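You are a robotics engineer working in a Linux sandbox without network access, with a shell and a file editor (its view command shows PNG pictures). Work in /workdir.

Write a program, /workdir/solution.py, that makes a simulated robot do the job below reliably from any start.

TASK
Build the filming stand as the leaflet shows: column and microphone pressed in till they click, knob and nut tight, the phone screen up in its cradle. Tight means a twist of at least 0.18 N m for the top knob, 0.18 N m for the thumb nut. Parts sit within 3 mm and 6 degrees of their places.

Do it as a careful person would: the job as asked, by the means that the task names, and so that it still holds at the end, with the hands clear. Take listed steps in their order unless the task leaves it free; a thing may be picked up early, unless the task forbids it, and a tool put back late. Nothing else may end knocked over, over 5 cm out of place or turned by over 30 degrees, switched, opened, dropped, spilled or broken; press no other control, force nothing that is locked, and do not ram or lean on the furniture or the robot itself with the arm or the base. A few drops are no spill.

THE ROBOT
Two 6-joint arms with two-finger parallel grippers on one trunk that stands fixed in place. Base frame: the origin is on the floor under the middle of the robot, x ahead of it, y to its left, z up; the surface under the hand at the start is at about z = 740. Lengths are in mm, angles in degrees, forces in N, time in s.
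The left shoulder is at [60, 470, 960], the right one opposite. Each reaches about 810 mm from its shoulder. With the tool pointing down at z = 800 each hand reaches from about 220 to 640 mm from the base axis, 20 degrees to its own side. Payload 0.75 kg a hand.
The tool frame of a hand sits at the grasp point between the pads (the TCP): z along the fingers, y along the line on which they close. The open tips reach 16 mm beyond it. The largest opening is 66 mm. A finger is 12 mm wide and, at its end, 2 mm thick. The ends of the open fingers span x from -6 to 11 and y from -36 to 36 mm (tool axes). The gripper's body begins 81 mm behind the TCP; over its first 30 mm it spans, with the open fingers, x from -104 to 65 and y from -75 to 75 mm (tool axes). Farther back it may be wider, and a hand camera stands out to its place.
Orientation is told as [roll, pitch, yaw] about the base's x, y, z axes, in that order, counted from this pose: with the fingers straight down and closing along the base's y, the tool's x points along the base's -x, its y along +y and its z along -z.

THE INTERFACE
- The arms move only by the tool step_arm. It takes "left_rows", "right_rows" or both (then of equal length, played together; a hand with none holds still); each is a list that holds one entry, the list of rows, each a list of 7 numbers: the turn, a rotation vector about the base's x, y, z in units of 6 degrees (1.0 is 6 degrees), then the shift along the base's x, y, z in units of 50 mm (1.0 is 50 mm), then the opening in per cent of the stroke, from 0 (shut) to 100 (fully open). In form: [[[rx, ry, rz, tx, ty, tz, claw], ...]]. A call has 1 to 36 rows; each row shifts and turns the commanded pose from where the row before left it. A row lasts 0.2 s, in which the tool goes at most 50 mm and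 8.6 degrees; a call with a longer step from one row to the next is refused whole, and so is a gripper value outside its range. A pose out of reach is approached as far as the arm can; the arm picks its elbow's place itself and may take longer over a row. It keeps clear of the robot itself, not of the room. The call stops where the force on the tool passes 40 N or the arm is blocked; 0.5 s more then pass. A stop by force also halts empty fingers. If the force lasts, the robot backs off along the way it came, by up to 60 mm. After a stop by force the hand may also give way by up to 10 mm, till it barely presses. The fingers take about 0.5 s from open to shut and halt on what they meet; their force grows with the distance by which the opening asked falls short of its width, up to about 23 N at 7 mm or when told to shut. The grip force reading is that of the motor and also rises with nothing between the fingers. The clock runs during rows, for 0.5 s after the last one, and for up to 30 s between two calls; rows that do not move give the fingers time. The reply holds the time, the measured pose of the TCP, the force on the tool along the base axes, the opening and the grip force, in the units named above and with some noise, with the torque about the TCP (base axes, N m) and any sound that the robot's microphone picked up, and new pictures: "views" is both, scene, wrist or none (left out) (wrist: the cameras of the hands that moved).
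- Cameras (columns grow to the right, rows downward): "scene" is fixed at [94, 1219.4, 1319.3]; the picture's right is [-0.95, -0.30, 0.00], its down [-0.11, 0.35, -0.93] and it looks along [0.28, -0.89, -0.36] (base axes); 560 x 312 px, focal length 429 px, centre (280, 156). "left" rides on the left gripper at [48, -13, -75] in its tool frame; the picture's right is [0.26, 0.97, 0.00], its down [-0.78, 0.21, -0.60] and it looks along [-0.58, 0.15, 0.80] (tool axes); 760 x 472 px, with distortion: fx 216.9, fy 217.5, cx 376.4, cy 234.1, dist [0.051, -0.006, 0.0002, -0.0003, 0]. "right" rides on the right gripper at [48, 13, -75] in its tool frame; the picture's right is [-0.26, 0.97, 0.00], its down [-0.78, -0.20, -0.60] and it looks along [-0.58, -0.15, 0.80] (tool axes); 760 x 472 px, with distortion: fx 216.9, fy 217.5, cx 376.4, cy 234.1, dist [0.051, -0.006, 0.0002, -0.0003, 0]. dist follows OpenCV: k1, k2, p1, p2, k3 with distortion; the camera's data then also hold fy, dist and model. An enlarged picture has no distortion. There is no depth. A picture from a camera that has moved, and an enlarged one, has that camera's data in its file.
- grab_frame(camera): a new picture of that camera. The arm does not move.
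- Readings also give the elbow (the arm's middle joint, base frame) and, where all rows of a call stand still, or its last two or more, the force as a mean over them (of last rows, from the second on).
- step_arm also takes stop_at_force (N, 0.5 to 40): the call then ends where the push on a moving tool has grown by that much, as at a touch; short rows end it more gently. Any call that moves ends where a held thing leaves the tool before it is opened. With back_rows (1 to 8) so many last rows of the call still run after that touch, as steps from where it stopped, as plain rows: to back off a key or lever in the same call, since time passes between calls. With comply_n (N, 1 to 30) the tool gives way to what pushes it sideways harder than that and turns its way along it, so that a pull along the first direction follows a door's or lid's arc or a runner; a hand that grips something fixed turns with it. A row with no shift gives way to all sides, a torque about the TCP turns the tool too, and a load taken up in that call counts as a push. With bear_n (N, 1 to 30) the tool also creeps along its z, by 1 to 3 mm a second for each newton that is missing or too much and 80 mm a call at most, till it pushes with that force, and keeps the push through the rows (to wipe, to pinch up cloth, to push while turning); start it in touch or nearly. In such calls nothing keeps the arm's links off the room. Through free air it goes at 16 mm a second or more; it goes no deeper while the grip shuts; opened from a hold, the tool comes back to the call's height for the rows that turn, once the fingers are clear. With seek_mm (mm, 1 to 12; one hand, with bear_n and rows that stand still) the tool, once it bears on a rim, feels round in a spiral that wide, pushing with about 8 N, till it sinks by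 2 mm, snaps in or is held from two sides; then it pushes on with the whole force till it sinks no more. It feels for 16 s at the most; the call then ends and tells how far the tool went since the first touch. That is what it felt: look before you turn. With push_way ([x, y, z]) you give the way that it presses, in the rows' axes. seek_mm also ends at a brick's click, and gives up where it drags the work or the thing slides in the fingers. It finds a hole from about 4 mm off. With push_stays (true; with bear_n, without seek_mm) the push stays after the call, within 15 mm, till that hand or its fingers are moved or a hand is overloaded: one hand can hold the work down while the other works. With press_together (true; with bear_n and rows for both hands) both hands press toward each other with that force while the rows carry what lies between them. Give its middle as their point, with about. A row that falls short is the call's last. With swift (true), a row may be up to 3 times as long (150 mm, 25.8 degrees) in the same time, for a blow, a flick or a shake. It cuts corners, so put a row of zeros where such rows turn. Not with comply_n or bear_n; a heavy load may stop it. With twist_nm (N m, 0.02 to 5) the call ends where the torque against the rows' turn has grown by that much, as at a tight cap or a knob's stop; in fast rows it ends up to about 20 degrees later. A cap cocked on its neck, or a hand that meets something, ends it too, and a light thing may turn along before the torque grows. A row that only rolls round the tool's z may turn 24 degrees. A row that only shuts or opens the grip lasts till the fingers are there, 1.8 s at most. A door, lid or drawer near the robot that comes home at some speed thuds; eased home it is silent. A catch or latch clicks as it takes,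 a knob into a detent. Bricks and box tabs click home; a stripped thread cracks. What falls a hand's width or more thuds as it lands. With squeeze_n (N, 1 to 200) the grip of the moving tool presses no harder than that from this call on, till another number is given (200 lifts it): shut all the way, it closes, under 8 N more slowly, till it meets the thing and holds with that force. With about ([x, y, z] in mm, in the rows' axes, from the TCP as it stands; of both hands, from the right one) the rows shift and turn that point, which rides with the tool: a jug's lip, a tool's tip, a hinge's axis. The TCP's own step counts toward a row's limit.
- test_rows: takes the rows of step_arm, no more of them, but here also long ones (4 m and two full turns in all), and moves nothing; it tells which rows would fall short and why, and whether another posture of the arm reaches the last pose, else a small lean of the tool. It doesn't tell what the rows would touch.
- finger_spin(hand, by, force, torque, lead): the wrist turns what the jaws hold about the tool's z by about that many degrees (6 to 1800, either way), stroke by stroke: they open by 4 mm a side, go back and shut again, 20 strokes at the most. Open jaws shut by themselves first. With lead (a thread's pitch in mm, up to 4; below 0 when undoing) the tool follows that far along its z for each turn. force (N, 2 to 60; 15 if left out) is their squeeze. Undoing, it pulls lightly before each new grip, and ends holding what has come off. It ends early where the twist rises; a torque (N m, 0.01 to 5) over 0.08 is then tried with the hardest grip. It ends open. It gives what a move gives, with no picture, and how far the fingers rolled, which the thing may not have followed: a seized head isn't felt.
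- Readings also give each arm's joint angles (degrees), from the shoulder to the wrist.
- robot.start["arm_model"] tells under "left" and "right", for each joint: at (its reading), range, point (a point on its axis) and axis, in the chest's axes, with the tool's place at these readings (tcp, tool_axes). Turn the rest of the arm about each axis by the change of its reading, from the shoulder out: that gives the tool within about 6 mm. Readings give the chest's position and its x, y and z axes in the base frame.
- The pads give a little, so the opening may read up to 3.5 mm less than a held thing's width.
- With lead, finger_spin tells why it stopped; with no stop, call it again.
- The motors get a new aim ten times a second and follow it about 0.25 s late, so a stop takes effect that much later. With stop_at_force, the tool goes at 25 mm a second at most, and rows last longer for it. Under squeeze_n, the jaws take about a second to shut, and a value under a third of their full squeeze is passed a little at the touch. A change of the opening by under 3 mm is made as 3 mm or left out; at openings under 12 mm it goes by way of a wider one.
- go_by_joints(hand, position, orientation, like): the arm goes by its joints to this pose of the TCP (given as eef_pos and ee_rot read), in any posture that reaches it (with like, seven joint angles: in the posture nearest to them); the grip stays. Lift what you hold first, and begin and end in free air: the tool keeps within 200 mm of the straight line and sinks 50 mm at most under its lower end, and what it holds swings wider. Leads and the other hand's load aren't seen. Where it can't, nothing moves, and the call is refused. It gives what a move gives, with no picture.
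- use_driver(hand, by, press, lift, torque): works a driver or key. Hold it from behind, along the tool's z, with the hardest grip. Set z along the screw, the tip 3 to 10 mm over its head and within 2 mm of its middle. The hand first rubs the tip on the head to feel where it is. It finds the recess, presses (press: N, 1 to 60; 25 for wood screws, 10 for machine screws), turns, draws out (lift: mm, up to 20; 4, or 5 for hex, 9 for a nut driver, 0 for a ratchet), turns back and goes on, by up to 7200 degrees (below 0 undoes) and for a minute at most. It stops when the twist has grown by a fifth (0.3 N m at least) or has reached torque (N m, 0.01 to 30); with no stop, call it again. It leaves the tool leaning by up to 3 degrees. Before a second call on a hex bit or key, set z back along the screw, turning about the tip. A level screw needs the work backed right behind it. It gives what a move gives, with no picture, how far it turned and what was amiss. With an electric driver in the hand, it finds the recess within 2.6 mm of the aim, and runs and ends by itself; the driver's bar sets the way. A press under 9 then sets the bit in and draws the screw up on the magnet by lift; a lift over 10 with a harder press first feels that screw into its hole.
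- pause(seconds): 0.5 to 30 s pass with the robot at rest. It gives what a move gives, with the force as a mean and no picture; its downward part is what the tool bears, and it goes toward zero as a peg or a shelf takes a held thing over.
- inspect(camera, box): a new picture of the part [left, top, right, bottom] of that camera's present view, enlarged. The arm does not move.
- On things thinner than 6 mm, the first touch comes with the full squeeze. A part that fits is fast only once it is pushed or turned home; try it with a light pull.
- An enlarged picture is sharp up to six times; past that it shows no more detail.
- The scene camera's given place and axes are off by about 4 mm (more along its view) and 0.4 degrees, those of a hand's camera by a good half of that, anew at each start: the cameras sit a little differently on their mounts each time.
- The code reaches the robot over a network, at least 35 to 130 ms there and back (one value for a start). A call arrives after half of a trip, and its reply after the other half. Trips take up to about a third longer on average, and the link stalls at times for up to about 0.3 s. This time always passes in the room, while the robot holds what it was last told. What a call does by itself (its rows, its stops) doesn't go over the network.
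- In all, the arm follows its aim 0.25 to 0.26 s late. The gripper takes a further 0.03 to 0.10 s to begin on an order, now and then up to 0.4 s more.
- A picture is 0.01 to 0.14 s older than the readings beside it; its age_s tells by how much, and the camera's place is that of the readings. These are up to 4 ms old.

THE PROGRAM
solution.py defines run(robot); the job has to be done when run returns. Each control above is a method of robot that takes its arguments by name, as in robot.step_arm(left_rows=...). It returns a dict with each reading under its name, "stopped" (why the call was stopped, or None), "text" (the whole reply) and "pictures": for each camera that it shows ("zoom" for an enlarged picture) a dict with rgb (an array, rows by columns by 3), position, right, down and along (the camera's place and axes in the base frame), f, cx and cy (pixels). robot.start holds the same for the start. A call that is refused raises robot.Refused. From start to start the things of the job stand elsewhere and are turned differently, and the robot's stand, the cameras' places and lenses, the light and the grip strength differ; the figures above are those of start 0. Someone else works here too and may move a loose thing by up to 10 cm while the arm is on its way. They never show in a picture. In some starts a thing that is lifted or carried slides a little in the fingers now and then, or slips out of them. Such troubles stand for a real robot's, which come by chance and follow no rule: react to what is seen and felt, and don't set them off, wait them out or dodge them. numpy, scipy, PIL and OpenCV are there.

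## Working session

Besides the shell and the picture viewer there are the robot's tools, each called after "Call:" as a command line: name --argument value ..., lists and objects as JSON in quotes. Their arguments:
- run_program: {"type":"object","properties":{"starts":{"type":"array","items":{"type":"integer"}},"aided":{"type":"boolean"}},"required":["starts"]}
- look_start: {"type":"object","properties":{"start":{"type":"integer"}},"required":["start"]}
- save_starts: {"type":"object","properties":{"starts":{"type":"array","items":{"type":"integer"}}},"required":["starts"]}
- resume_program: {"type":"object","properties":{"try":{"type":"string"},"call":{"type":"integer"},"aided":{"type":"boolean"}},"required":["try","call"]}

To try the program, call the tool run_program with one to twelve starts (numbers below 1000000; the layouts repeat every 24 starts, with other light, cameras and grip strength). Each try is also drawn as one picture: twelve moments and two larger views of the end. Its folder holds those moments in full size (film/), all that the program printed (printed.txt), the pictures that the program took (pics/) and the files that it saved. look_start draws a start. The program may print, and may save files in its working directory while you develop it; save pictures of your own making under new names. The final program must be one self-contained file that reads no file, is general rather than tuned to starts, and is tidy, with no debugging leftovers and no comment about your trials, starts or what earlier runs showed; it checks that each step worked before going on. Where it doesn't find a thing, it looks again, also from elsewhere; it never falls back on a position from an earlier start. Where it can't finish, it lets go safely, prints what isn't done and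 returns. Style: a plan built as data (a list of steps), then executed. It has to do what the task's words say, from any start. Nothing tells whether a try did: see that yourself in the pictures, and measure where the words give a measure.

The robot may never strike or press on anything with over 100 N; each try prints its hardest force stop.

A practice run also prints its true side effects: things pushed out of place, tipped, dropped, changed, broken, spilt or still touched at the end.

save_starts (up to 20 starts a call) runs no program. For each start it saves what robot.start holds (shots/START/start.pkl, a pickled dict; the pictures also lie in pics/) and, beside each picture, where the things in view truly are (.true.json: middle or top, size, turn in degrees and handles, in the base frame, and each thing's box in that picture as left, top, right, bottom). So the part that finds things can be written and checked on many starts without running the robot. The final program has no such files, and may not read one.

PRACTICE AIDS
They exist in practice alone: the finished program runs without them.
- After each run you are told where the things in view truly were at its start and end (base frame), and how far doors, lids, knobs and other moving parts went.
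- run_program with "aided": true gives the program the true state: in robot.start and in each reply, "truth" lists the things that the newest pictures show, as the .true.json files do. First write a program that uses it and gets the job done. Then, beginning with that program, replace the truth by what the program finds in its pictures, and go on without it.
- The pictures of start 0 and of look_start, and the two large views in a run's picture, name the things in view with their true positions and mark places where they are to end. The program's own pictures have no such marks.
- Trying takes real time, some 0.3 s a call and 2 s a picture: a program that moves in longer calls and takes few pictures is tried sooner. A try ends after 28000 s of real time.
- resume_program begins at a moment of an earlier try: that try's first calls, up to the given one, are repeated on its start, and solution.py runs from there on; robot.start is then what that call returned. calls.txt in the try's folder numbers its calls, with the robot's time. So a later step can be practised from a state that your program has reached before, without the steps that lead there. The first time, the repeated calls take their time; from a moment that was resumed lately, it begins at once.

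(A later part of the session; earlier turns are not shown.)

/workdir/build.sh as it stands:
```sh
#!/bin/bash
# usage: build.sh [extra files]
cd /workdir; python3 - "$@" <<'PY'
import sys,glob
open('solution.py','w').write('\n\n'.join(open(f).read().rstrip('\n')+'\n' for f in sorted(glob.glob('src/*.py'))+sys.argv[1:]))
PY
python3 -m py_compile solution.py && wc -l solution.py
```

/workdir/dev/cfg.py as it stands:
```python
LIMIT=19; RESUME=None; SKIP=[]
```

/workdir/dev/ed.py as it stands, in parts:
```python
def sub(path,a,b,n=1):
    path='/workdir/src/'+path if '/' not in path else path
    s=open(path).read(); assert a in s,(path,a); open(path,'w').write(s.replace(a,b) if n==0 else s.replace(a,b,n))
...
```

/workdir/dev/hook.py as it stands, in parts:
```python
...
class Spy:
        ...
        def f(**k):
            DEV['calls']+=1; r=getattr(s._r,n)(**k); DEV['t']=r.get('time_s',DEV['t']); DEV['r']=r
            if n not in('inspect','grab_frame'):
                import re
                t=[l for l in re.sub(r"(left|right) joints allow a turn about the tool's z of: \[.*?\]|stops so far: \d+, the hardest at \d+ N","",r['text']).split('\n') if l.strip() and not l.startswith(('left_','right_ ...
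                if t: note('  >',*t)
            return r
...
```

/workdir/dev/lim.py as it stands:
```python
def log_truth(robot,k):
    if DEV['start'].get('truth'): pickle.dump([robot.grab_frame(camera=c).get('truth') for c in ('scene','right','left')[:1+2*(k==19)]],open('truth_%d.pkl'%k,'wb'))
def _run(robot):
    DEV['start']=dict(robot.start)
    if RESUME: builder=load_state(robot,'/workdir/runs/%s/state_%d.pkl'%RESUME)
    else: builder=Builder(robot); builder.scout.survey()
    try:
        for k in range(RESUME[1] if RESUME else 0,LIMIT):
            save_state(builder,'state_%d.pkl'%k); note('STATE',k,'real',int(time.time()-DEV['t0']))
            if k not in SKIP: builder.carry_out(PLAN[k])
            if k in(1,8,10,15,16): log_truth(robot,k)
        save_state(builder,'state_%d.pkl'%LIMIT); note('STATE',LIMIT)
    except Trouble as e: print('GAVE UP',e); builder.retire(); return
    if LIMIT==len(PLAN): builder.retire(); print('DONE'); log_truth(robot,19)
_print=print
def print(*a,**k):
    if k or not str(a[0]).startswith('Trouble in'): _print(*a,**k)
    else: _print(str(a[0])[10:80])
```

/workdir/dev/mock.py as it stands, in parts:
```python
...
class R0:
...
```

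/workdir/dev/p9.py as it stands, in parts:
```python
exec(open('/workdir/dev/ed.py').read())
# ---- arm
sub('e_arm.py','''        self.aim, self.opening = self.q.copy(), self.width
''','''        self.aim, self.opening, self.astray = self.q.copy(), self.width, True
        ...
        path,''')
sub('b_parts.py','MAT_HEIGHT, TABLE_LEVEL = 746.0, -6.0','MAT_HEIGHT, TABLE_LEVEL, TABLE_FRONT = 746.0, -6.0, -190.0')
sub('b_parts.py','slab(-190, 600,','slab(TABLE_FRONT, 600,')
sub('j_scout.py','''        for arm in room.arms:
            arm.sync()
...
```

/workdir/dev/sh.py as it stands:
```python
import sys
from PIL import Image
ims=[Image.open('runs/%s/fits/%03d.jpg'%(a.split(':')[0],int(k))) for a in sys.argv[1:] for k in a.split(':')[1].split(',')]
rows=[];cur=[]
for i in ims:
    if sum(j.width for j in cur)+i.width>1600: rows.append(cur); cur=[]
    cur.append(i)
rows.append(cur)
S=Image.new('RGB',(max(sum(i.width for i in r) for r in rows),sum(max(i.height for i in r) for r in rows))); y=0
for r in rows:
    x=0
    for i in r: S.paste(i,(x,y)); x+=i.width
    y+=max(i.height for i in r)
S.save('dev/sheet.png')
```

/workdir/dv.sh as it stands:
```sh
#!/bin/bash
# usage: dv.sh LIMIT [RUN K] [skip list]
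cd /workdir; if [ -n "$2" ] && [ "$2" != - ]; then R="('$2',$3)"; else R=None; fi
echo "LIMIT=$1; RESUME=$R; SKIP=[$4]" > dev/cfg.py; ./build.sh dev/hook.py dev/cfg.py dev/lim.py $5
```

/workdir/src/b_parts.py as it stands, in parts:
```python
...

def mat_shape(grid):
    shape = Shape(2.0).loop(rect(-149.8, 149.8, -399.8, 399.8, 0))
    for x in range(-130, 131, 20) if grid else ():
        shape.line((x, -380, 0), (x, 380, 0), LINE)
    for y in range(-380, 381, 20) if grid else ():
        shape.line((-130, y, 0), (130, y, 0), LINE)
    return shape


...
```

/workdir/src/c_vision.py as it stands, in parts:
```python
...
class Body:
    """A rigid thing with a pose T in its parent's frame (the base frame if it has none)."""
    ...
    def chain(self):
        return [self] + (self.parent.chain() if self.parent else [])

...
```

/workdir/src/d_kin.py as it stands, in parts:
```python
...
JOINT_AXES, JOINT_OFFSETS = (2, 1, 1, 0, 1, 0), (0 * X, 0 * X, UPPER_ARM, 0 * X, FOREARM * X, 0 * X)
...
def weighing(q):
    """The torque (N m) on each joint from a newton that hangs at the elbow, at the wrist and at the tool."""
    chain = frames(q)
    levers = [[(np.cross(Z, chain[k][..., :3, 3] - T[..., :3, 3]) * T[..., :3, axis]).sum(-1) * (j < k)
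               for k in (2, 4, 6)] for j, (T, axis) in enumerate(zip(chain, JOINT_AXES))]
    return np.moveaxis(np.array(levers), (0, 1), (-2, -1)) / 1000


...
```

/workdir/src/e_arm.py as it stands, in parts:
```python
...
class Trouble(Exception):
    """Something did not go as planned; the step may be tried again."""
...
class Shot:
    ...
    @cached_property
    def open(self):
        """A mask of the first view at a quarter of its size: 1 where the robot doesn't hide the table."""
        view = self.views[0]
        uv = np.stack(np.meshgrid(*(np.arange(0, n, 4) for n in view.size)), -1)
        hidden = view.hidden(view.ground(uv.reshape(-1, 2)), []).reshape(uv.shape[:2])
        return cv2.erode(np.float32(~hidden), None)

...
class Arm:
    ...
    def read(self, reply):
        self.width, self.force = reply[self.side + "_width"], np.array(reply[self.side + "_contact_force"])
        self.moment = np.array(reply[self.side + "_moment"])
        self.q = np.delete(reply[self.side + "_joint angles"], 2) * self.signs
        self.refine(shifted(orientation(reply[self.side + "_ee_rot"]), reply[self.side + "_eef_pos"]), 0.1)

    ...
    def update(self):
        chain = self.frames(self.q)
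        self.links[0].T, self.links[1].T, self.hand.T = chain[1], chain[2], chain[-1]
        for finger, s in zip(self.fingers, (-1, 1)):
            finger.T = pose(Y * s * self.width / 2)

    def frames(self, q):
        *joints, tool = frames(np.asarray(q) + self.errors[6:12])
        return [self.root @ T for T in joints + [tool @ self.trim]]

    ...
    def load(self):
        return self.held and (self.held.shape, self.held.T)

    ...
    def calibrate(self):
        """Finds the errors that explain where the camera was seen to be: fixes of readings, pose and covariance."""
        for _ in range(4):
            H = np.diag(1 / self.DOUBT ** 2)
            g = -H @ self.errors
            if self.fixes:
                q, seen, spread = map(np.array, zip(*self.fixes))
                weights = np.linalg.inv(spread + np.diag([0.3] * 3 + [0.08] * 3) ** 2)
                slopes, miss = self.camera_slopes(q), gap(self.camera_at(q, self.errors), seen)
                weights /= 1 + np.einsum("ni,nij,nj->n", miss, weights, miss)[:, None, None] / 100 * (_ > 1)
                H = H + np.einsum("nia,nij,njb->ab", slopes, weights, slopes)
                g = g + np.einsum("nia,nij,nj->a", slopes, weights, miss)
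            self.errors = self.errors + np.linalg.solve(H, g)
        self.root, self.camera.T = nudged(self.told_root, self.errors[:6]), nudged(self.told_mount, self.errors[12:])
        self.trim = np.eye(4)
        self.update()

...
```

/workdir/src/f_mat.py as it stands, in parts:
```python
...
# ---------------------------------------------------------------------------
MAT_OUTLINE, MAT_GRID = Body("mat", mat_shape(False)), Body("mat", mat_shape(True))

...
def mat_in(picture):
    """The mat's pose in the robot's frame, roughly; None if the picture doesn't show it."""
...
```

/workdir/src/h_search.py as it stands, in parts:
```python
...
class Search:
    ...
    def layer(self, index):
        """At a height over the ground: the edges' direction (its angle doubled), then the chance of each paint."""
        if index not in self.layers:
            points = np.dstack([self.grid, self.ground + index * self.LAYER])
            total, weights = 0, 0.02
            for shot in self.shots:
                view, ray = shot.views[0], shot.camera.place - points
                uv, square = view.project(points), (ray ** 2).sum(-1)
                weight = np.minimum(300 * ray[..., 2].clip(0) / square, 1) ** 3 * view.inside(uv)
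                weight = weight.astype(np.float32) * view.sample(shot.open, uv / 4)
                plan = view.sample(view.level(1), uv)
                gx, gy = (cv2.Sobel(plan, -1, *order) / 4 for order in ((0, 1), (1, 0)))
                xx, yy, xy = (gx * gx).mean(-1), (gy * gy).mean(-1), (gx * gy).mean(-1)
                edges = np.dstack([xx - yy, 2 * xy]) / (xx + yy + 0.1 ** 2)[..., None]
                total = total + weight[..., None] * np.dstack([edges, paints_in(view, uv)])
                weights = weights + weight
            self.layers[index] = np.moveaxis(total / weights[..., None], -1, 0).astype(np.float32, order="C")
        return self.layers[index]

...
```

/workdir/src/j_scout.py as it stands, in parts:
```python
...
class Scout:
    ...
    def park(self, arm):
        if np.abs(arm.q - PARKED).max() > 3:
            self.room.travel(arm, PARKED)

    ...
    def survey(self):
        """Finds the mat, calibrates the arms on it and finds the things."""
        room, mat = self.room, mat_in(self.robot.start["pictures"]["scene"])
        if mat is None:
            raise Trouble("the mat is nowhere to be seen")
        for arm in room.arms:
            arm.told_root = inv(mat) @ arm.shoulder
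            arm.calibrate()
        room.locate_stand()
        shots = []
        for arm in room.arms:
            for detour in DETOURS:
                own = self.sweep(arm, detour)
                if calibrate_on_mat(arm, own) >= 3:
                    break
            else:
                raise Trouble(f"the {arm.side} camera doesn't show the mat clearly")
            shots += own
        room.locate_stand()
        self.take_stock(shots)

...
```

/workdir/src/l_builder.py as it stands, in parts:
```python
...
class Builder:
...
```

```bash
cd /workdir && python3 - <<'E'
exec(open('/workdir/dev/ed.py').read())
sub('f_mat.py','''MAT_OUTLINE, MAT_GRID = Body("mat", mat_shape(False)), Body("mat", mat_shape(True))''','''MAT_GRID = Body("mat", mat_shape())''')
sub('b_parts.py','def mat_shape(grid):','def mat_shape():')
sub('b_parts.py',' if grid else ():',':',0)
sub('e_arm.py','    def open(self):','    def unhidden(self):')
sub('h_search.py','shot.open,','shot.unhidden,')
sub('e_arm.py','''        for _ in range(4):
            H = np.diag(1 / self.DOUBT ** 2)''','''        for robust in (False, False, True, True):
            H = np.diag(1 / self.DOUBT ** 2)''')
sub('e_arm.py','/ 100 * (_ > 1)','/ 100 * robust')
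sub('j_scout.py','''        if mat is None:
            raise Trouble("the mat is nowhere to be seen")
''','''        if mat is None:
            for arm in room.arms:
                self.park(arm)
            mat = mat_in(self.robot.grab_frame(camera="scene")["pictures"]["scene"])
        if mat is None:
            raise Trouble("the mat is nowhere to be seen")
''')
E
grep -n "mat_shape\|MAT_OUTLINE\|\.open\b" dev/prep.py dev/cal1.py dev/c2.py dev/common.py dev/hook.py dev/mock.py; ./build.sh; cat > dev/x34.py <<'E'
import sys,os
__name__='x'
exec(open('/workdir/dev/mock.py').read())
np.set_printoptions(precision=1,suppress=True,linewidth=200)
for s in (300,305,311):
    r=R0(); r.start=pickle.load(open(f'/workdir/shots/{s}/start.pkl','rb')); b=Builder(r); M.update(b=b)
    for a in b.room.arms:
        zs=[]; f=a.follow
        def g(path,**k): zs.extend(a.frames(path)[-1][:,2,3]); f(path,**k)
        a.follow=g; b.scout.park(a); print(a.side,a.q,min(zs))
old=lambda q:(lambda chain:np.stack([np.stack([(np.cross(Z, chain[k][..., :3, 3] - T[..., :3, 3]) * T[..., :3, axis]).sum(-1) * (j < k) for k in (2, 4, 6)], -1) for j, (T, axis) in enumerate(zip(chain, JOINT_AXES))], -2) / 1000)(frames(q))
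q=np.random.rand(5,6)*60; print(np.abs(old(q)-weighing(q)).max(),np.abs(old(q[0])-weighing(q[0])).max())
E
python3 dev/x34.py
```

```text
2687 solution.py
right [ -8. -20. 105.   0.  90.   0.] 989.9637490699944
left [ -8. -20. 105.   0.  90.   0.] 1011.6840430537014
right [ -8. -20. 105.   0.  90.   0.] 1001.2821674241835
left [ -8. -20. 105.   0.  90.   0.] 1054.4146574313218
right [ -8. -20. 105.   0.  90.   0.] 1077.5221916797914
left [ -8. -20. 105.   0.  90.   0.] 990.8924615311121
0.0 0.0
```

```bash
cd /workdir && ./dv.sh 19
```

```text
2827 solution.py
```

Call:
run_program --starts '[347,348,340,341,342,343,344,346,349,353,354,358]'

```text
start 347: the program ran to its end; ended at 2130 s after 1155 calls; force stops 0; side effects: none; picture: runs/037_start347/film.png
truly, at the start (base frame, mm): short spacer middle [576.0, -79.0, 773.0], turned 37.0 degrees; long spacer middle [606.0, -13.0, 783.0], turned 2.0 degrees; lamp yoke middle [548.0, 167.0, 754.0], turned -90.0 degrees; spot lamp middle [607.0, -359.0, 769.0], turned -146.0 degrees; spot lamp middle [570.0, -479.0, 769.0], turned 162.0 degrees; camera boom middle [453.0, 155.0, 774.0], turned 0.0 degrees; thick washer middle [417.0, -327.0, 750.0], turned 94.0 degrees; counterweight middle [472.0, -389.0, 752.0], turned 90.0 degrees; counterweight middle [475.0, -263.0, 752.0], turned 54.0 degrees; phone cradle middle [334.0, 203.0, 753.0], turned 118.0 degrees; phone middle [375.0, -295.0, 762.0], turned -90.0 degrees; square column middle [404.0, -458.0, 756.0], turned -95.0 degrees; top knob middle [451.0, -482.0, 758.0], turned -105.0 degrees; thumb nut middle [336.0, -424.0, 754.0], turned -77.0 degrees; microphone middle [333.0, -380.0, 756.0], turned 153.0 degrees; stand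 base middle [450.0, -95.0, 767.0], turned -90.0 degrees
truly, at the end (base frame, mm): short spacer middle [504.0, -91.0, 822.0], turned 91.0 degrees; long spacer middle [504.0, -92.0, 903.0], turned -90.0 degrees; lamp yoke middle [475.0, -92.0, 857.0], turned -90.0 degrees; spot lamp middle [450.0, -188.0, 864.0], turned -137.0 degrees; spot lamp middle [451.0, 4.0, 864.0], turned 53.0 degrees; camera boom middle [484.0, -91.0, 968.0], turned -91.0 degrees; thick washer middle [505.0, -92.0, 961.0], turned -87.0 degrees; counterweight middle [559.0, -92.0, 974.0], turned -32.0 degrees; counterweight middle [559.0, -92.0, 962.0], turned -62.0 degrees; phone cradle middle [414.0, -91.0, 964.0], turned -91.0 degrees; phone middle [415.0, -91.0, 969.0], turned -90.0 degrees; square column middle [504.0, -92.0, 869.0], turned -179.0 degrees; top knob middle [504.0, -92.0, 977.0], turned 175.0 degrees; thumb nut middle [559.0, -92.0, 988.0], turned -63.0 degrees; microphone middle [504.0, -154.0, 799.0], turned 161.0 degrees
 'fit nut': the right arm was stopped (stopped in row 5 (right hand): 
DONE

start 348: the program ran to its end; ended at 2151 s after 1145 calls; force stops 0; side effects: none; picture: runs/037_start348/film.png
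truly, at the start (base frame, mm): short spacer middle [527.0, 15.0, 773.0], turned -155.0 degrees; long spacer middle [524.0, 194.0, 783.0], turned -49.0 degrees; lamp yoke middle [571.0, 345.0, 754.0], turned -177.0 degrees; spot lamp middle [464.0, -219.0, 769.0], turned -27.0 degrees; spot lamp middle [553.0, -379.0, 769.0], turned -165.0 degrees; camera boom middle [403.0, 255.0, 774.0], turned 0.0 degrees; thick washer middle [425.0, -295.0, 750.0], turned -90.0 degrees; counterweight middle [425.0, -150.0, 752.0], turned -90.0 degrees; counterweight middle [274.0, -323.0, 752.0], turned 109.0 degrees; phone cradle middle [333.0, 391.0, 753.0], turned -92.0 degrees; phone middle [325.0, -195.0, 762.0], turned -90.0 degrees; square column middle [518.0, -313.0, 759.0], turned -90.0 degrees; top knob middle [456.0, -370.0, 758.0], turned -172.0 degrees; thumb nut middle [364.0, -382.0, 754.0], turned 76.0 degrees; microphone middle [639.0, -268.0, 750.0], turned -77.0 degrees; stand base middle [400.0, 5.0, 767.0], turned -90.0 degrees
truly, at the end (base frame, mm): short spacer middle [455.0, 4.0, 822.0], turned -90.0 degrees; long spacer middle [455.0, 4.0, 903.0], turned -1.0 degrees; lamp yoke middle [426.0, 4.0, 857.0], turned -91.0 degrees; spot lamp middle [400.0, -91.0, 864.0], turned 158.0 degrees; spot lamp middle [402.0, 101.0, 864.0], turned 107.0 degrees; camera boom middle [435.0, 4.0, 968.0], turned -91.0 degrees; thick washer middle [455.0, 4.0, 961.0], turned 175.0 degrees; counterweight middle [510.0, 3.0, 962.0], turned -171.0 degrees; counterweight middle [510.0, 3.0, 974.0], turned -54.0 degrees; phone cradle middle [333.0, 390.0, 753.0], turned -92.0 degrees; phone middle [325.0, -196.0, 762.0], turned -90.0 degrees; square column middle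 [455.0, 4.0, 869.0], turned -89.0 degrees; top knob middle [455.0, 4.0, 977.0], turned 97.0 degrees; thumb nut middle [510.0, 4.0, 988.0], turned -104.0 degrees; microphone middle [455.0, -58.0, 799.0], turned 46.0 degrees
 'fit microphone': no hand can bring the microphone to its place
 'fit nut': the right arm was stopped (stopped in row 9 (right hand): 
 'fit nut': the nut is not where it was
 'fit nut': the right arm can't reach that far
 'fit nut': the nut doesn't show clearly over its seat
 'fit nut': the nut is not in its seat
 'fit nut': the nut is nowhere to be seen
GAVE UP 'fit nut' failed again and again

start 340: the program ran to its end; ended at 2399 s after 1261 calls; force stops 0; side effects: none; picture: runs/037_start340/film.png
truly, at the start (base frame, mm): short spacer middle [334.0, 139.0, 773.0], turned 156.0 degrees; long spacer middle [443.0, 343.0, 783.0], turned -41.0 degrees; lamp yoke middle [585.0, 303.0, 754.0], turned 57.0 degrees; spot lamp middle [584.0, -289.0, 769.0], turned 24.0 degrees; spot lamp middle [534.0, -433.0, 769.0], turned 117.0 degrees; camera boom middle [453.0, 205.0, 774.0], turned 0.0 degrees; thick washer middle [514.0, -342.0, 750.0], turned -3.0 degrees; counterweight middle [518.0, -203.0, 752.0], turned 8.0 degrees; counterweight middle [512.0, -290.0, 752.0], turned -93.0 degrees; phone cradle middle [331.0, 285.0, 753.0], turned 104.0 degrees; phone middle [375.0, -245.0, 762.0], turned -90.0 degrees; square column middle [598.0, -371.0, 758.0], turned -36.0 degrees; top knob middle [452.0, -377.0, 758.0], turned -141.0 degrees; thumb nut middle [448.0, -208.0, 754.0], turned -92.0 degrees; microphone middle [281.0, -398.0, 750.0], turned 18.0 degrees; stand base middle [450.0, -45.0, 767.0],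 turned -90.0 degrees
truly, at the end (base frame, mm): short spacer middle [508.0, -44.0, 822.0], turned 1.0 degrees; long spacer middle [507.0, -44.0, 903.0], turned 0.0 degrees; lamp yoke middle [478.0, -44.0, 857.0], turned -90.0 degrees; spot lamp middle [453.0, -140.0, 864.0], turned -136.0 degrees; spot lamp middle [453.0, 52.0, 864.0], turned 26.0 degrees; camera boom middle [487.0, -44.0, 968.0], turned -90.0 degrees; thick washer middle [507.0, -45.0, 960.0], turned 121.0 degrees; counterweight middle [562.0, -44.0, 974.0], turned 7.0 degrees; counterweight middle [562.0, -44.0, 962.0], turned -153.0 degrees; phone cradle middle [418.0, -44.0, 964.0], turned -91.0 degrees; phone middle [418.0, -44.0, 969.0], turned -91.0 degrees; square column middle [507.0, -44.0, 869.0], turned -89.0 degrees; top knob middle [507.0, -44.0, 977.0], turned 44.0 degrees; thumb nut middle [562.0, -44.0, 988.0], turned -158.0 degrees; microphone middle [507.0, -106.0, 799.0], turned 61.0 degrees
 'fit boom': the boom is not where it was
 'tighten knob': the right arm can't reach that far
 'tighten nut': the fingers don't get round the nut
DONE

start 341: the program ran to its end; ended at 2614 s after 1339 calls; force stops 0; side effects: none; picture: runs/037_start341/film.png
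truly, at the start (base frame, mm): short spacer middle [374.0, 70.0, 773.0], turned 76.0 degrees; long spacer middle [366.0, -52.0, 783.0], turned -90.0 degrees; lamp yoke middle [579.0, 403.0, 754.0], turned 89.0 degrees; spot lamp middle [601.0, -178.0, 769.0], turned 124.0 degrees; spot lamp middle [533.0, -265.0, 769.0], turned -66.0 degrees; camera boom middle [503.0, 305.0, 774.0], turned 0.0 degrees; thick washer middle [637.0, -327.0, 750.0], turned 88.0 degrees; counterweight middle [525.0, -100.0, 752.0], turned -90.0 degrees; counterweight middle [525.0, -175.0, 752.0], turned -90.0 degrees; phone cradle middle [371.0, 224.0, 753.0], turned 93.0 degrees; phone middle [425.0, -145.0, 762.0], turned -90.0 degrees; square column middle [665.0, -161.0, 757.0], turned 17.0 degrees; top knob middle [384.0, -257.0, 758.0], turned 94.0 degrees; thumb nut middle [374.0, -334.0, 754.0], turned -124.0 degrees; microphone middle [476.0, -296.0, 756.0], turned -76.0 degrees; stand base middle [500.0, 55.0, 767.0], turned -90.0 degrees
truly, at the end (base frame, mm): short spacer middle [556.0, 51.0, 822.0], turned 90.0 degrees; long spacer middle [556.0, 51.0, 903.0], turned 0.0 degrees; lamp yoke middle [527.0, 51.0, 857.0], turned -90.0 degrees; spot lamp middle [503.0, -45.0, 864.0], turned 132.0 degrees; spot lamp middle [502.0, 147.0, 864.0], turned -146.0 degrees; camera boom middle [536.0, 51.0, 968.0], turned -91.0 degrees; thick washer middle [556.0, 50.0, 960.0], turned 77.0 degrees; counterweight middle [611.0, 50.0, 962.0], turned -155.0 degrees; counterweight middle [611.0, 50.0, 974.0], turned 117.0 degrees; phone cradle middle [466.0, 52.0, 964.0], turned -91.0 degrees; phone middle [467.0, 52.0, 969.0], turned -91.0 degrees; top knob middle [556.0, 51.0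, 977.0], turned -118.0 degrees; thumb nut middle [611.0, 50.0, 988.0], turned 164.0 degrees; microphone middle [556.0, -11.0, 799.0], turned -170.0 degrees
 'fit yoke': the yoke doesn't go in
 'fit boom': the left arm was stopped (stopped in row 7 (left hand): t
 'fit weight': the right arm was stopped (stopped in row 7 (right hand
 'fit weight': the weight is not where it was
DONE

start 342: the program ran to its end; ended at 2174 s after 1165 calls; force stops 0; side effects: none; picture: runs/037_start342/film.png
truly, at the start (base frame, mm): short spacer middle [459.0, 386.0, 773.0], turned -119.0 degrees; long spacer middle [570.0, 7.0, 783.0], turned -100.0 degrees; lamp yoke middle [548.0, 267.0, 754.0], turned -90.0 degrees; spot lamp middle [552.0, -388.0, 769.0], turned 44.0 degrees; spot lamp middle [584.0, -309.0, 769.0], turned 116.0 degrees; camera boom middle [449.0, 205.0, 774.0], turned -4.0 degrees; thick washer middle [322.0, -178.0, 750.0], turned 54.0 degrees; counterweight middle [441.0, -163.0, 752.0], turned 173.0 degrees; counterweight middle [447.0, -270.0, 752.0], turned 151.0 degrees; phone cradle middle [338.0, 247.0, 753.0], turned -68.0 degrees; phone middle [375.0, -195.0, 762.0], turned -90.0 degrees; square column middle [493.0, -210.0, 759.0], turned 107.0 degrees; top knob middle [460.0, -340.0, 758.0], turned -67.0 degrees; thumb nut middle [520.0, -154.0, 754.0], turned 80.0 degrees; microphone middle [383.0, -321.0, 756.0], turned -18.0 degrees; stand base middle [450.0, 5.0, 767.0], turned -90.0 degrees
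truly, at the end (base frame, mm): short spacer middle [504.0, 3.0, 822.0], turned 0.0 degrees; long spacer middle [504.0, 3.0, 903.0], turned -180.0 degrees; lamp yoke middle [475.0, 3.0, 857.0], turned -90.0 degrees; spot lamp middle [451.0, 99.0, 864.0], turned -28.0 degrees; spot lamp middle [450.0, -93.0, 864.0], turned -62.0 degrees; camera boom middle [484.0, 3.0, 968.0], turned -91.0 degrees; thick washer middle [504.0, 3.0, 961.0], turned 87.0 degrees; counterweight middle [559.0, 2.0, 974.0], turned 75.0 degrees; counterweight middle [559.0, 3.0, 962.0], turned 82.0 degrees; phone cradle middle [414.0, 4.0, 964.0], turned -90.0 degrees; phone middle [413.0, 4.0, 969.0], turned -90.0 degrees; square column middle [504.0, 3.0, 869.0], turned -89.0 degrees; top knob middle [504.0, 3.0, 977.0], turned 177.0 degrees; thumb nut middle [559.0, 2.0, 988.0], turned 33.0 degrees; microphone middle [503.0, -59.0, 799.0], turned -95.0 degrees
 'fit column': the fingers don't get round the long spacer
 'fit cradle': the left arm was stopped (stopped in row 7 (left hand):
DONE

start 343: the program ran to its end; ended at 2231 s after 1273 calls; force stops 0; side effects: none; picture: runs/037_start343/film.png
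truly, at the start (base frame, mm): short spacer middle [629.0, -83.0, 773.0], turned 8.0 degrees; long spacer middle [429.0, 189.0, 783.0], turned -86.0 degrees; lamp yoke middle [643.0, 171.0, 754.0], turned -84.0 degrees; spot lamp middle [637.0, -392.0, 769.0], turned -16.0 degrees; spot lamp middle [580.0, -476.0, 769.0], turned 151.0 degrees; camera boom middle [520.0, 229.0, 774.0], turned 11.0 degrees; thick washer middle [452.0, -388.0, 750.0], turned 23.0 degrees; counterweight middle [499.0, -256.0, 752.0], turned 133.0 degrees; counterweight middle [491.0, -322.0, 752.0], turned 167.0 degrees; phone cradle middle [385.0, 287.0, 753.0], turned -79.0 degrees; phone middle [425.0, -295.0, 762.0], turned -90.0 degrees; square column middle [615.0, -260.0, 859.0], turned -90.0 degrees; top knob middle [562.0, -369.0, 758.0], turned -4.0 degrees; thumb nut middle [370.0, -465.0, 754.0], turned 11.0 degrees; microphone middle [385.0, -413.0, 756.0], turned 145.0 degrees; stand base middle [500.0, -95.0, 767.0], turned -90.0 degrees
truly, at the end (base frame, mm): short spacer middle [556.0, -94.0, 822.0], turned 91.0 degrees; long spacer middle [556.0, -94.0, 903.0], turned -1.0 degrees; lamp yoke middle [527.0, -94.0, 857.0], turned -91.0 degrees; spot lamp middle [503.0, 2.0, 864.0], turned -65.0 degrees; spot lamp middle [501.0, -189.0, 864.0], turned 159.0 degrees; camera boom middle [536.0, -94.0, 968.0], turned -91.0 degrees; thick washer middle [555.0, -95.0, 961.0], turned -39.0 degrees; counterweight middle [610.0, -96.0, 962.0], turned 20.0 degrees; counterweight middle [611.0, -95.0, 974.0], turned 58.0 degrees; phone cradle middle [466.0, -93.0, 964.0], turned -91.0 degrees; phone middle [467.0, -93.0, 969.0], turned -91.0 degrees; square column middle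 [556.0, -94.0, 869.0], turned -89.0 degrees; top knob middle [556.0, -94.0, 977.0], turned -10.0 degrees; thumb nut middle [611.0, -95.0, 988.0], turned 11.0 degrees; microphone middle [556.0, -156.0, 799.0], turned -179.0 degrees
 'fit lamp': the right arm was stopped (stopped in row 7 (right hand):
DONE

start 344: the program ran to its end; ended at 2462 s after 1311 calls; force stops 0; side effects: none; picture: runs/037_start344/film.png
truly, at the start (base frame, mm): short spacer middle [373.0, 193.0, 773.0], turned 100.0 degrees; long spacer middle [660.0, 120.0, 783.0], turned 179.0 degrees; lamp yoke middle [598.0, 267.0, 754.0], turned -90.0 degrees; spot lamp middle [584.0, -224.0, 769.0], turned 71.0 degrees; spot lamp middle [594.0, -291.0, 769.0], turned 43.0 degrees; camera boom middle [503.0, 255.0, 774.0], turned 0.0 degrees; thick washer middle [622.0, -380.0, 750.0], turned -97.0 degrees; counterweight middle [503.0, -169.0, 752.0], turned 5.0 degrees; counterweight middle [517.0, -243.0, 752.0], turned 1.0 degrees; phone cradle middle [415.0, 320.0, 753.0], turned -90.0 degrees; phone middle [425.0, -195.0, 762.0], turned -90.0 degrees; square column middle [475.0, -307.0, 759.0], turned 98.0 degrees; top knob middle [552.0, -366.0, 758.0], turned 5.0 degrees; thumb nut middle [359.0, -145.0, 752.0], turned -159.0 degrees; microphone middle [349.0, -325.0, 752.0], turned -51.0 degrees; stand base middle [500.0, 5.0, 767.0], turned -90.0 degrees
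truly, at the end (base frame, mm): short spacer middle [555.0, 4.0, 822.0], turned 90.0 degrees; long spacer middle [555.0, 4.0, 903.0], turned 0.0 degrees; lamp yoke middle [526.0, 4.0, 857.0], turned -89.0 degrees; spot lamp middle [503.0, -92.0, 864.0], turned 73.0 degrees; spot lamp middle [500.0, 99.0, 864.0], turned 161.0 degrees; camera boom middle [535.0, 5.0, 968.0], turned -91.0 degrees; thick washer middle [556.0, 5.0, 960.0], turned -137.0 degrees; counterweight middle [610.0, 4.0, 974.0], turned -70.0 degrees; counterweight middle [610.0, 3.0, 962.0], turned -70.0 degrees; phone cradle middle [465.0, 6.0, 964.0], turned -91.0 degrees; phone middle [465.0, 5.0, 969.0], turned -91.0 degrees; square column middle [555.0, 4.0, 869.0], turned -179.0 degrees; top knob middle [555.0, 4.0, 977.0], turned -110.0 degrees; thumb nut middle [610.0, 3.0, 988.0], turned 39.0 degrees; microphone middle [555.0, -58.0, 799.0], turned 65.0 degrees
 'fit long spacer': the left arm was stopped (stopped in row 6 (left h
 'fit lamp': the lamp is not where it was
 'fit nut': the nut doesn't show clearly over its seat
 'fit cradle': the left arm was stopped (stopped in row 5 (left hand):
DONE

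start 346: the program ran to its end; ended at 2423 s after 1324 calls; force stops 0; side effects: none; picture: runs/037_start346/film.png
truly, at the start (base frame, mm): short spacer middle [594.0, 90.0, 773.0], turned 100.0 degrees; long spacer middle [570.0, 42.0, 783.0], turned 7.0 degrees; lamp yoke middle [605.0, 297.0, 754.0], turned -3.0 degrees; spot lamp middle [469.0, -232.0, 769.0], turned -4.0 degrees; spot lamp middle [397.0, -299.0, 769.0], turned 60.0 degrees; camera boom middle [453.0, 255.0, 774.0], turned 0.0 degrees; thick washer middle [511.0, -305.0, 750.0], turned -167.0 degrees; counterweight middle [419.0, -369.0, 752.0], turned 68.0 degrees; counterweight middle [318.0, -308.0, 752.0], turned -24.0 degrees; phone cradle middle [360.0, 209.0, 753.0], turned 66.0 degrees; phone middle [375.0, -195.0, 762.0], turned -90.0 degrees; square column middle [523.0, -169.0, 759.0], turned -104.0 degrees; top knob middle [569.0, -305.0, 758.0], turned 41.0 degrees; thumb nut middle [613.0, -241.0, 754.0], turned -3.0 degrees; microphone middle [538.0, -378.0, 756.0], turned 110.0 degrees; stand base middle [450.0, 5.0, 767.0], turned -90.0 degrees
truly, at the end (base frame, mm): short spacer middle [505.0, 5.0, 822.0], turned -180.0 degrees; long spacer middle [505.0, 5.0, 903.0], turned 0.0 degrees; lamp yoke middle [476.0, 5.0, 857.0], turned -90.0 degrees; spot lamp middle [452.0, 101.0, 864.0], turned 146.0 degrees; spot lamp middle [451.0, -90.0, 864.0], turned 57.0 degrees; camera boom middle [485.0, 5.0, 968.0], turned -91.0 degrees; thick washer middle [505.0, 4.0, 961.0], turned 125.0 degrees; counterweight middle [561.0, 4.0, 962.0], turned -24.0 degrees; counterweight middle [561.0, 4.0, 974.0], turned -102.0 degrees; phone cradle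 middle [415.0, 7.0, 964.0], turned 90.0 degrees; phone middle [415.0, 7.0, 969.0], turned -90.0 degrees; top knob middle [505.0, 5.0, 977.0], turned -88.0 degrees; thumb nut middle [560.0, 4.0, 988.0], turned -14.0 degrees; microphone middle [505.0, -57.0, 799.0], turned -97.0 degrees
 'fit column': the column doesn't go in
 'fit lamp': the lamp is not where it was
DONE

start 349: the program ran to its end; ended at 2398 s after 1239 calls; force stops 0; side effects: none; picture: runs/037_start349/film.png
truly, at the start (base frame, mm): short spacer middle [465.0, 205.0, 773.0], turned -90.0 degrees; long spacer middle [425.0, -55.0, 783.0], turned -7.0 degrees; lamp yoke middle [668.0, 258.0, 754.0], turned 90.0 degrees; spot lamp middle [701.0, -217.0, 769.0], turned 152.0 degrees; spot lamp middle [654.0, -368.0, 769.0], turned 119.0 degrees; camera boom middle [553.0, 255.0, 774.0], turned 0.0 degrees; thick washer middle [575.0, -295.0, 750.0], turned -90.0 degrees; counterweight middle [579.0, -163.0, 752.0], turned -127.0 degrees; counterweight middle [575.0, -225.0, 752.0], turned -90.0 degrees; phone cradle middle [443.0, 411.0, 753.0], turned 117.0 degrees; phone middle [475.0, -195.0, 762.0], turned -90.0 degrees; square column middle [440.0, -370.0, 756.0], turned -54.0 degrees; top knob middle [630.0, -280.0, 758.0], turned -82.0 degrees; thumb nut middle [439.0, -293.0, 754.0], turned 67.0 degrees; microphone middle [518.0, -293.0, 756.0], turned 11.0 degrees; stand base middle [550.0, 5.0, 767.0], turned -90.0 degrees
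truly, at the end (base frame, mm): short spacer middle [606.0, 1.0, 822.0], turned -91.0 degrees; long spacer middle [606.0, 1.0, 903.0], turned 89.0 degrees; lamp yoke middle [577.0, 1.0, 857.0], turned -91.0 degrees; spot lamp middle [553.0, 97.0, 864.0], turned -12.0 degrees; spot lamp middle [551.0, -94.0, 864.0], turned 178.0 degrees; camera boom middle [586.0, 2.0, 968.0], turned -92.0 degrees; thick washer middle [606.0, 1.0, 961.0], turned -126.0 degrees; counterweight middle [661.0, -1.0, 962.0], turned -174.0 degrees; counterweight middle [661.0, -1.0, 974.0], turned -54.0 degrees; phone cradle middle [516.0, 4.0, 964.0], turned -92.0 degrees; phone middle [516.0, 4.0, 969.0], turned -92.0 degrees; top knob middle [606.0, 1.0, 977.0], turned -171.0 degrees; thumb nut middle [661.0, -1.0, 988.0], turned -122.0 degrees; microphone middle [605.0, -61.0, 799.0], turned 171.0 degrees
DONE

start 353: the program ran to its end; ended at 2171 s after 1180 calls; force stops 0; side effects: none; picture: runs/037_start353/film.png
truly, at the start (base frame, mm): short spacer middle [662.0, 191.0, 755.0], turned 152.0 degrees; long spacer middle [433.0, 404.0, 783.0], turned 23.0 degrees; lamp yoke middle [587.0, 401.0, 754.0], turned 91.0 degrees; spot lamp middle [394.0, -240.0, 769.0], turned 177.0 degrees; spot lamp middle [565.0, -258.0, 769.0], turned 114.0 degrees; camera boom middle [462.0, 270.0, 774.0], turned 1.0 degrees; thick washer middle [593.0, -327.0, 750.0], turned 75.0 degrees; counterweight middle [538.0, -176.0, 752.0], turned -167.0 degrees; counterweight middle [475.0, -175.0, 752.0], turned -90.0 degrees; phone cradle middle [318.0, 441.0, 753.0], turned -85.0 degrees; phone middle [375.0, -145.0, 762.0], turned -90.0 degrees; square column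 middle [565.0, -110.0, 859.0], turned -90.0 degrees; top knob middle [450.0, -326.0, 758.0], turned -124.0 degrees; thumb nut middle [517.0, -328.0, 754.0], turned 84.0 degrees; microphone middle [612.0, -182.0, 753.0], turned 4.0 degrees; stand base middle [450.0, 55.0, 767.0], turned -90.0 degrees
truly, at the end (base frame, mm): long spacer middle [504.0, 52.0, 903.0], turned -89.0 degrees; lamp yoke middle [475.0, 51.0, 857.0], turned -88.0 degrees; spot lamp middle [448.0, 146.0, 864.0], turned 21.0 degrees; spot lamp middle [453.0, -45.0, 864.0], turned 113.0 degrees; camera boom middle [484.0, 52.0, 968.0], turned -91.0 degrees; thick washer middle [504.0, 52.0, 960.0], turned 65.0 degrees; counterweight middle [559.0, 52.0, 974.0], turned -108.0 degrees; counterweight middle [559.0, 51.0, 962.0], turned -133.0 degrees; phone cradle middle [414.0, 53.0, 964.0], turned 90.0 degrees; phone middle [415.0, 53.0, 969.0], turned -90.0 degrees; top knob middle [504.0, 52.0, 977.0], turned 66.0 degrees; thumb nut middle [559.0, 52.0, 988.0], turned -4.0 degrees; microphone middle [504.0, -10.0, 799.0], turned 169.0 degrees
 'fit weight': the right arm was stopped (stopped in row 6 (right hand
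 'fit weight': the right arm was stopped (stopped in row 5 (right hand
DONE

start 354: the program ran to its end; ended at 2425 s after 1261 calls; force stops 0; side effects: none; picture: runs/037_start354/film.png
truly, at the start (base frame, mm): short spacer middle [491.0, 121.0, 773.0], turned 171.0 degrees; long spacer middle [485.0, 28.0, 783.0], turned -42.0 degrees; lamp yoke middle [648.0, 167.0, 754.0], turned -90.0 degrees; spot lamp middle [579.0, -457.0, 769.0], turned -76.0 degrees; spot lamp middle [705.0, -366.0, 769.0], turned 2.0 degrees; camera boom middle [553.0, 155.0, 774.0], turned 0.0 degrees; thick washer middle [564.0, -367.0, 750.0], turned -118.0 degrees; counterweight middle [643.0, -365.0, 752.0], turned 5.0 degrees; counterweight middle [673.0, -449.0, 752.0], turned -71.0 degrees; phone cradle middle [444.0, 213.0, 753.0], turned 1.0 degrees; phone middle [474.0, -296.0, 762.0], turned -91.0 degrees; square column middle [515.0, -305.0, 775.0], turned 179.0 degrees; top knob middle [444.0, -486.0, 758.0], turned -134.0 degrees; thumb nut middle [548.0, -252.0, 754.0], turned 101.0 degrees; microphone middle [524.0, -453.0, 756.0], turned -75.0 degrees; stand base middle [550.0, -95.0, 767.0], turned -90.0 degrees
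truly, at the end (base frame, mm): short spacer middle [609.0, -91.0, 822.0], turned 0.0 degrees; long spacer middle [609.0, -91.0, 903.0], turned -91.0 degrees; lamp yoke middle [580.0, -91.0, 857.0], turned -90.0 degrees; spot lamp middle [555.0, 5.0, 864.0], turned -137.0 degrees; spot lamp middle [554.0, -187.0, 864.0], turned 66.0 degrees; camera boom middle [589.0, -91.0, 968.0], turned -91.0 degrees; thick washer middle [609.0, -91.0, 961.0], turned -72.0 degrees; counterweight middle [664.0, -92.0, 962.0], turned -27.0 degrees; counterweight middle [664.0, -92.0, 974.0], turned -113.0 degrees; phone cradle middle [518.0, -89.0, 964.0], turned 89.0 degrees; phone middle [519.0, -89.0, 969.0], turned -91.0 degrees; square column middle [609.0, -91.0, 869.0], turned 1.0 degrees; top knob middle [609.0, -91.0, 977.0], turned 86.0 degrees; thumb nut middle [664.0, -92.0, 988.0], turned 21.0 degrees; microphone middle [609.0, -153.0, 799.0], turned -121.0 degrees
 'fit nut': the nut is not where it was
DONE

start 358: the program ran to its end; ended at 2544 s after 1332 calls; force stops 0; side effects: none; picture: runs/037_start358/film.png
truly, at the start (base frame, mm): short spacer middle [347.0, 48.0, 771.0], turned -109.0 degrees; long spacer middle [379.0, 157.0, 783.0], turned 158.0 degrees; lamp yoke middle [598.0, 267.0, 754.0], turned -90.0 degrees; spot lamp middle [615.0, -226.0, 769.0], turned 124.0 degrees; spot lamp middle [626.0, -375.0, 769.0], turned -152.0 degrees; camera boom middle [503.0, 255.0, 774.0], turned 0.0 degrees; thick washer middle [495.0, -371.0, 750.0], turned -83.0 degrees; counterweight middle [499.0, -174.0, 752.0], turned 2.0 degrees; counterweight middle [495.0, -242.0, 752.0], turned 106.0 degrees; phone cradle middle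 [415.0, 320.0, 753.0], turned -90.0 degrees; phone middle [425.0, -195.0, 762.0], turned -90.0 degrees; square column middle [657.0, -142.0, 759.0], turned -97.0 degrees; top knob middle [553.0, -380.0, 758.0], turned 123.0 degrees; thumb nut middle [401.0, -308.0, 754.0], turned 167.0 degrees; microphone middle [566.0, -296.0, 756.0], turned -161.0 degrees; stand base middle [500.0, 5.0, 767.0], turned -90.0 degrees
truly, at the end (base frame, mm): short spacer middle [553.0, 1.0, 822.0], turned -179.0 degrees; long spacer middle [553.0, 2.0, 903.0], turned -180.0 degrees; lamp yoke middle [524.0, 1.0, 857.0], turned -90.0 degrees; spot lamp middle [499.0, 97.0, 864.0], turned 166.0 degrees; spot lamp middle [499.0, -94.0, 864.0], turned -33.0 degrees; camera boom middle [533.0, 2.0, 968.0], turned -90.0 degrees; thick washer middle [552.0, 2.0, 961.0], turned -4.0 degrees; counterweight middle [608.0, 1.0, 974.0], turned -81.0 degrees; counterweight middle [608.0, 1.0, 962.0], turned 38.0 degrees; phone cradle middle [463.0, 2.0, 964.0], turned -90.0 degrees; phone middle [463.0, 2.0, 969.0], turned -90.0 degrees; top knob middle [553.0, 2.0, 977.0], turned 3.0 degrees; thumb nut middle [608.0, 1.0, 988.0], turned -155.0 degrees; microphone middle [553.0, -60.0, 799.0], turned -177.0 degrees
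 'fit lamp': the right arm was stopped (stopped in row 5 (right hand):
DONE
```

```bash
cd /workdir && awk '/STATE 15/{f=1} f' runs/037_start348/log.txt | tr -s ' ' | sed -E 's/(short|yoke|long s|washer|knob|lamp|column|boom) [01]\.[0-9]+\/[0-9]+ //g' | grep -v "rss\|leaflet lea" | sed -E 's/stock_up ([0-9]).*(nut\[[^]]*\])/stock_up \1 \2/' | cut -c1-220 | head -120
```

```text
 811 1476 STATE 15 real 3013
 811 1476 choose ===== nut [ -51. -387. -2.] r43^ az-19 c16 | r45^ az9 c8 [ 0. 0. 10.] True
 813 1482 fit093 look_at x1 nut 0.95/155 | nut[ 0.4 -1.2 1.1 -0.8 -0.5 0. ]
 817 1488 try [0.04 0.85 0.13] [-0.05 -0.15 0.02 -0.23 -0.23 -0.26] [-1. -1. -1. 1. -1. -1.] [ 44. 27. 149. -118. 40. -5.]
 818 1489 grip 0 24.80
 820 1491 fit094 look_at_load x1 nut 0.96/123 | nut[ 0. -0.3 0.3 0.1 1.2 0.1]
 821 1494 > stopped in row 9 (right hand): the held thing left the tool; the commanded pose is now the measured one
 821 1494 TROUBLE the right arm was stopped (stopped in row 9 (right hand): the held thing left the tool; the commanded pose is now the measured one)
 857 1563 seek stock_up 0 nut[ 83 -297 -4]
 857 1563 choose ===== nut [ 83. -297. -4.] r48u az-15 c24 | r45u az50 c0 [ 0. -0. 13.] True
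 859 1577 fit096 look_at x7 LOST nut 0.07/15 | 
 859 1577 TROUBLE the nut is not where it was
 894 1639 seek stock_up 0 nut[ 77 -220 -5]
 894 1639 choose ===== nut [ 77. -220. -5.] r31u az161 c44 | r35u az40 c1 [ 0. 0. 13.] True
 897 1658 fit098 look_at x1 nut 0.86/160 | nut[-2. 0.3 0.1 -0.6 4.3 0.5]
 901 1665 try [ 0.08 -0.85 -0.02] [-0.06 0.25 -0.44 -0.07 0.46 0.22] [-1. -1. -1. 1. 1. -1.] [ 24. 66. 44. 17. 96. -144.]
 902 1666 grip 0 24.10
 904 1668 fit099 look_at_load x33 nut 0.76/99 | nut[-0.5 0.2 -2.9 -0.2 -4.5 0.1]
 904 1668 TROUBLE the right arm can't reach that far
 904 1668 TROUBLE the right arm can't reach that far
 907 1670 fit100 look_at_load x33 nut 0.77/101 | 
 941 1736 seek stock_up 0 nut[ -95 -503 329]
 942 1736 fit102 look_at_load x33 nut 0.74/97 | nut[ 0.4 -0.1 2.3 0.6 -0.3 -0.4]
 942 1736 choose ===== nut [ -95. -503. 328.] r6u az46 c0 | r30u az111 c0 [ 1. 1. 12.] False
 944 1754 fit103 look_at_load x33 nut 0.72/94 | nut[-0.4 -0.1 0.6 0. -0.6 -0. ]
 948 1761 grip 44.90 45.10
 951 1764 fit104 look_at x1 nut 0.87/160 | nut[ 0.8 -0.2 -3.4 0.3 0. -0.5]
 951 1764 choose ===== nut [ 91. -480. -9.] r50u az109 c5 | r50u az70 c0 [ 0. 0. 13.] True
 953 1766 fit105 look_at x1 nut 0.81/160 | 
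 957 1772 grip 0 24.10
 959 1774 fit106 look_at_load x33 nut 0.69/104 | nut[-0.6 -0.1 -0.1 0.1 -2.5 -0.1]
 961 1781 fit107 look_at_load x33 nut 0.66/98 | nut[-0.4 0.1 -1.6 0.6 -3.7 -0.6]
 964 1788 fit108 study nut 0.53/107 weight 0.79/178 weight 0.88/342 | base[ 0.2 1. -0. 0. 0. -0.4] hand[ 0.5 -1.2 -0.5 -0.3 -0.2 0. ] hand[-0.8 0.3 0.5 0.1 0.1 0.1] nut[-0.9 0.7 2.4 -0.4 0.9 0.4] weight[ 0. -0.3 0. -0.9 
 965 1788 fit109 look_at_load x33 nut 0.67/98 | nut[ 0.3 -0.2 -1.3 0.1 -1.4 -0.1]
 967 1788 fit110 study nut 0.50/101 weight 0.83/187 weight 0.89/343 | nut[-0. 0.6 0.9 -0.8 1.5 0.8]
 967 1788 TROUBLE the nut doesn't show clearly over its seat
 971 1794 fit111 look_at_load x33 nut 0.63/93 | nut[ 0.2 -0.2 -1.5 0.1 -1.8 -0.1]
1005 1862 seek stock_up 0 nut[ -97 -503 330]
1006 1862 fit113 look_at_load x33 nut 0.70/103 | nut[ 0.7 -0.7 -1. 0.8 0.8 -0.8]
1006 1862 choose ===== nut [ -98. -503. 331.] r5u az45 c0 | r44u az41 c42 [ 0. 3. 12.] True
1008 1879 fit114 look_at_load x33 nut 0.70/105 | nut[ 0.6 -0.1 1.5 0.3 -0.2 -0.2]
1011 1887 fit115 study nut 0.64/135 weight 0.84/202 weight 0.88/330 | hand[ 0.6 -1. -0.1 -0.1 0. 0.2] hand[-1.1 0.7 0.2 0.1 0. -0.1] nut[ 0. -0.5 2.5 -0.1 4. 0.1]
1012 1887 fit116 look_at_load x33 nut 0.63/98 | 
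1014 1887 fit117 study nut 0.63/134 weight 0.83/202 weight 0.87/327 | 
1017 1891 fit118 study nut 0.61/122 weight 0.81/191 weight 0.86/301 | nut[ 0.2 0.1 0.2 -0.5 1.1 0.6]
1018 1891 fit119 look_at_load x33 nut 0.69/107 | nut[ 0.2 0.2 -0.7 0.3 -0.8 -0.4]
1020 1891 fit120 study nut 0.66/131 weight 0.82/195 weight 0.86/306 | 
1021 1895 try [ 1.5 -0.04 0.21] [-0.04 0.11 -0.16 -0.23 -0.18 0.23] [-1. -1. -1. -1. 1. 1.] [ 45. 30. 67. 16. 35. -26.]
1022 1897 try [ 1.08 0.18 -1.32] [-0.06 0.15 0.09 0.21 -0.39 -0.06] [-1. -1. -1. -1. 1. 1.] [ 45. 30. 67. 16. 35. -26.]
1023 1899 try [ 0.29 0.3 -2.87] [ 0.05 0.16 0.28 -0.04 -0.47 0.01] [-1. -1. -1. -1. 1. 1.] [ 45. 30. 67. 16. 35. -26.]
1024 1900 enter 0 None sank 4.40 [-0.31 0.27 11.8 -0.01 -0.14 0.11]
1025 1902 stroke 0.05 [-1.7 -4.8 -2. ] [-0.3 -0.5 -0.5 0.2 0.2 -0.2] [-0.4 -0.3 0.9] 24.10
1026 1903 grip 44.90 44.80
1029 1908 grip 44.90 44.80
1033 1911 fit121 study weight 0.89/197 weight 0.81/288 nut 0.24/77 | nut[ 0.2 0.8 -0.7 -0.3 -0.1 0. ] weight[ 0.4 0. -0.3 0.6 0.1 -0. ]
1035 1911 fit122 gauge x2 nut 0.78/270 | nut[ 0.3 -0.7 -14.8 0.7 -0.5 2. ]
1035 1911 GAUGE nut [ 0.51 0.03 -3.69 0.41 -0.65 1.99]
1035 1911 TROUBLE the nut is not in its seat
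1071 1981 seek stock_up 1 leafl[251 -38 0] base[-15 -1 0] colum[40 -1 14] micro[ 40 -64 16] short[40 -2 47] yoke[ 40 -1 103] long [ 40 -1 119] boom[ 40 -1 194] washe[ 40 -1 210] knob[ 40 0 219] lamp[-13 -96 95] lamp[-14 
1103 2048 seek stock_up 1 leafl[251 -38 0] base[-15 -1 0] colum[40 -1 14] micro[ 40 -64 16] short[40 -2 47] yoke[ 40 -1 103] long [ 40 -1 119] boom[ 40 -1 194] washe[ 40 -1 210] knob[ 40 0 219] lamp[-13 -96 95] lamp[-14 
1135 2120 seek stock_up 1 leafl[251 -38 0] base[-15 -1 0] colum[41 -1 14] micro[ 41 -64 16] short[40 -2 47] yoke[ 41 -1 103] long [ 41 -1 119] boom[ 40 -1 194] washe[ 41 -1 210] knob[ 41 0 219] lamp[-13 -97 95] lamp[-13 
1138 2140 fit126 study weight 0.80/117 weight 0.66/127 nut 0.23/47 | base[ 0.4 0.7 0. -0. -0. -0.5] hand[-0.4 -0.7 -0.8 -0.1 0.1 0.1] boom[-0.2 -0.1 0.2 -0. 0.1 -1. ] column[ 0. 0. 0. 0.1 -0.1 -0.8] weight[-0.3 -0.6 0.4 
1139 2140 fit127 gauge x7 nut 0.90/100 | nut[ -0.7 2. -19.4 1.1 0.5 0.1]
1139 2140 GAUGE nut [-0.11 1.77 -6.6 1.21 0.65 0.1 ]
1139 2140 TROUBLE the nut is not in its seat
1139 2140 TROUBLE the nut is nowhere to be seen
1139 2140 TROUBLE 'fit nut' failed again and again
1145 2151 real 3654.71 cpu 210.40
```

```bash
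cd /workdir && python3 dev/sh.py 037_start348:93,98,104,106,122
```

```text
(no output)
```

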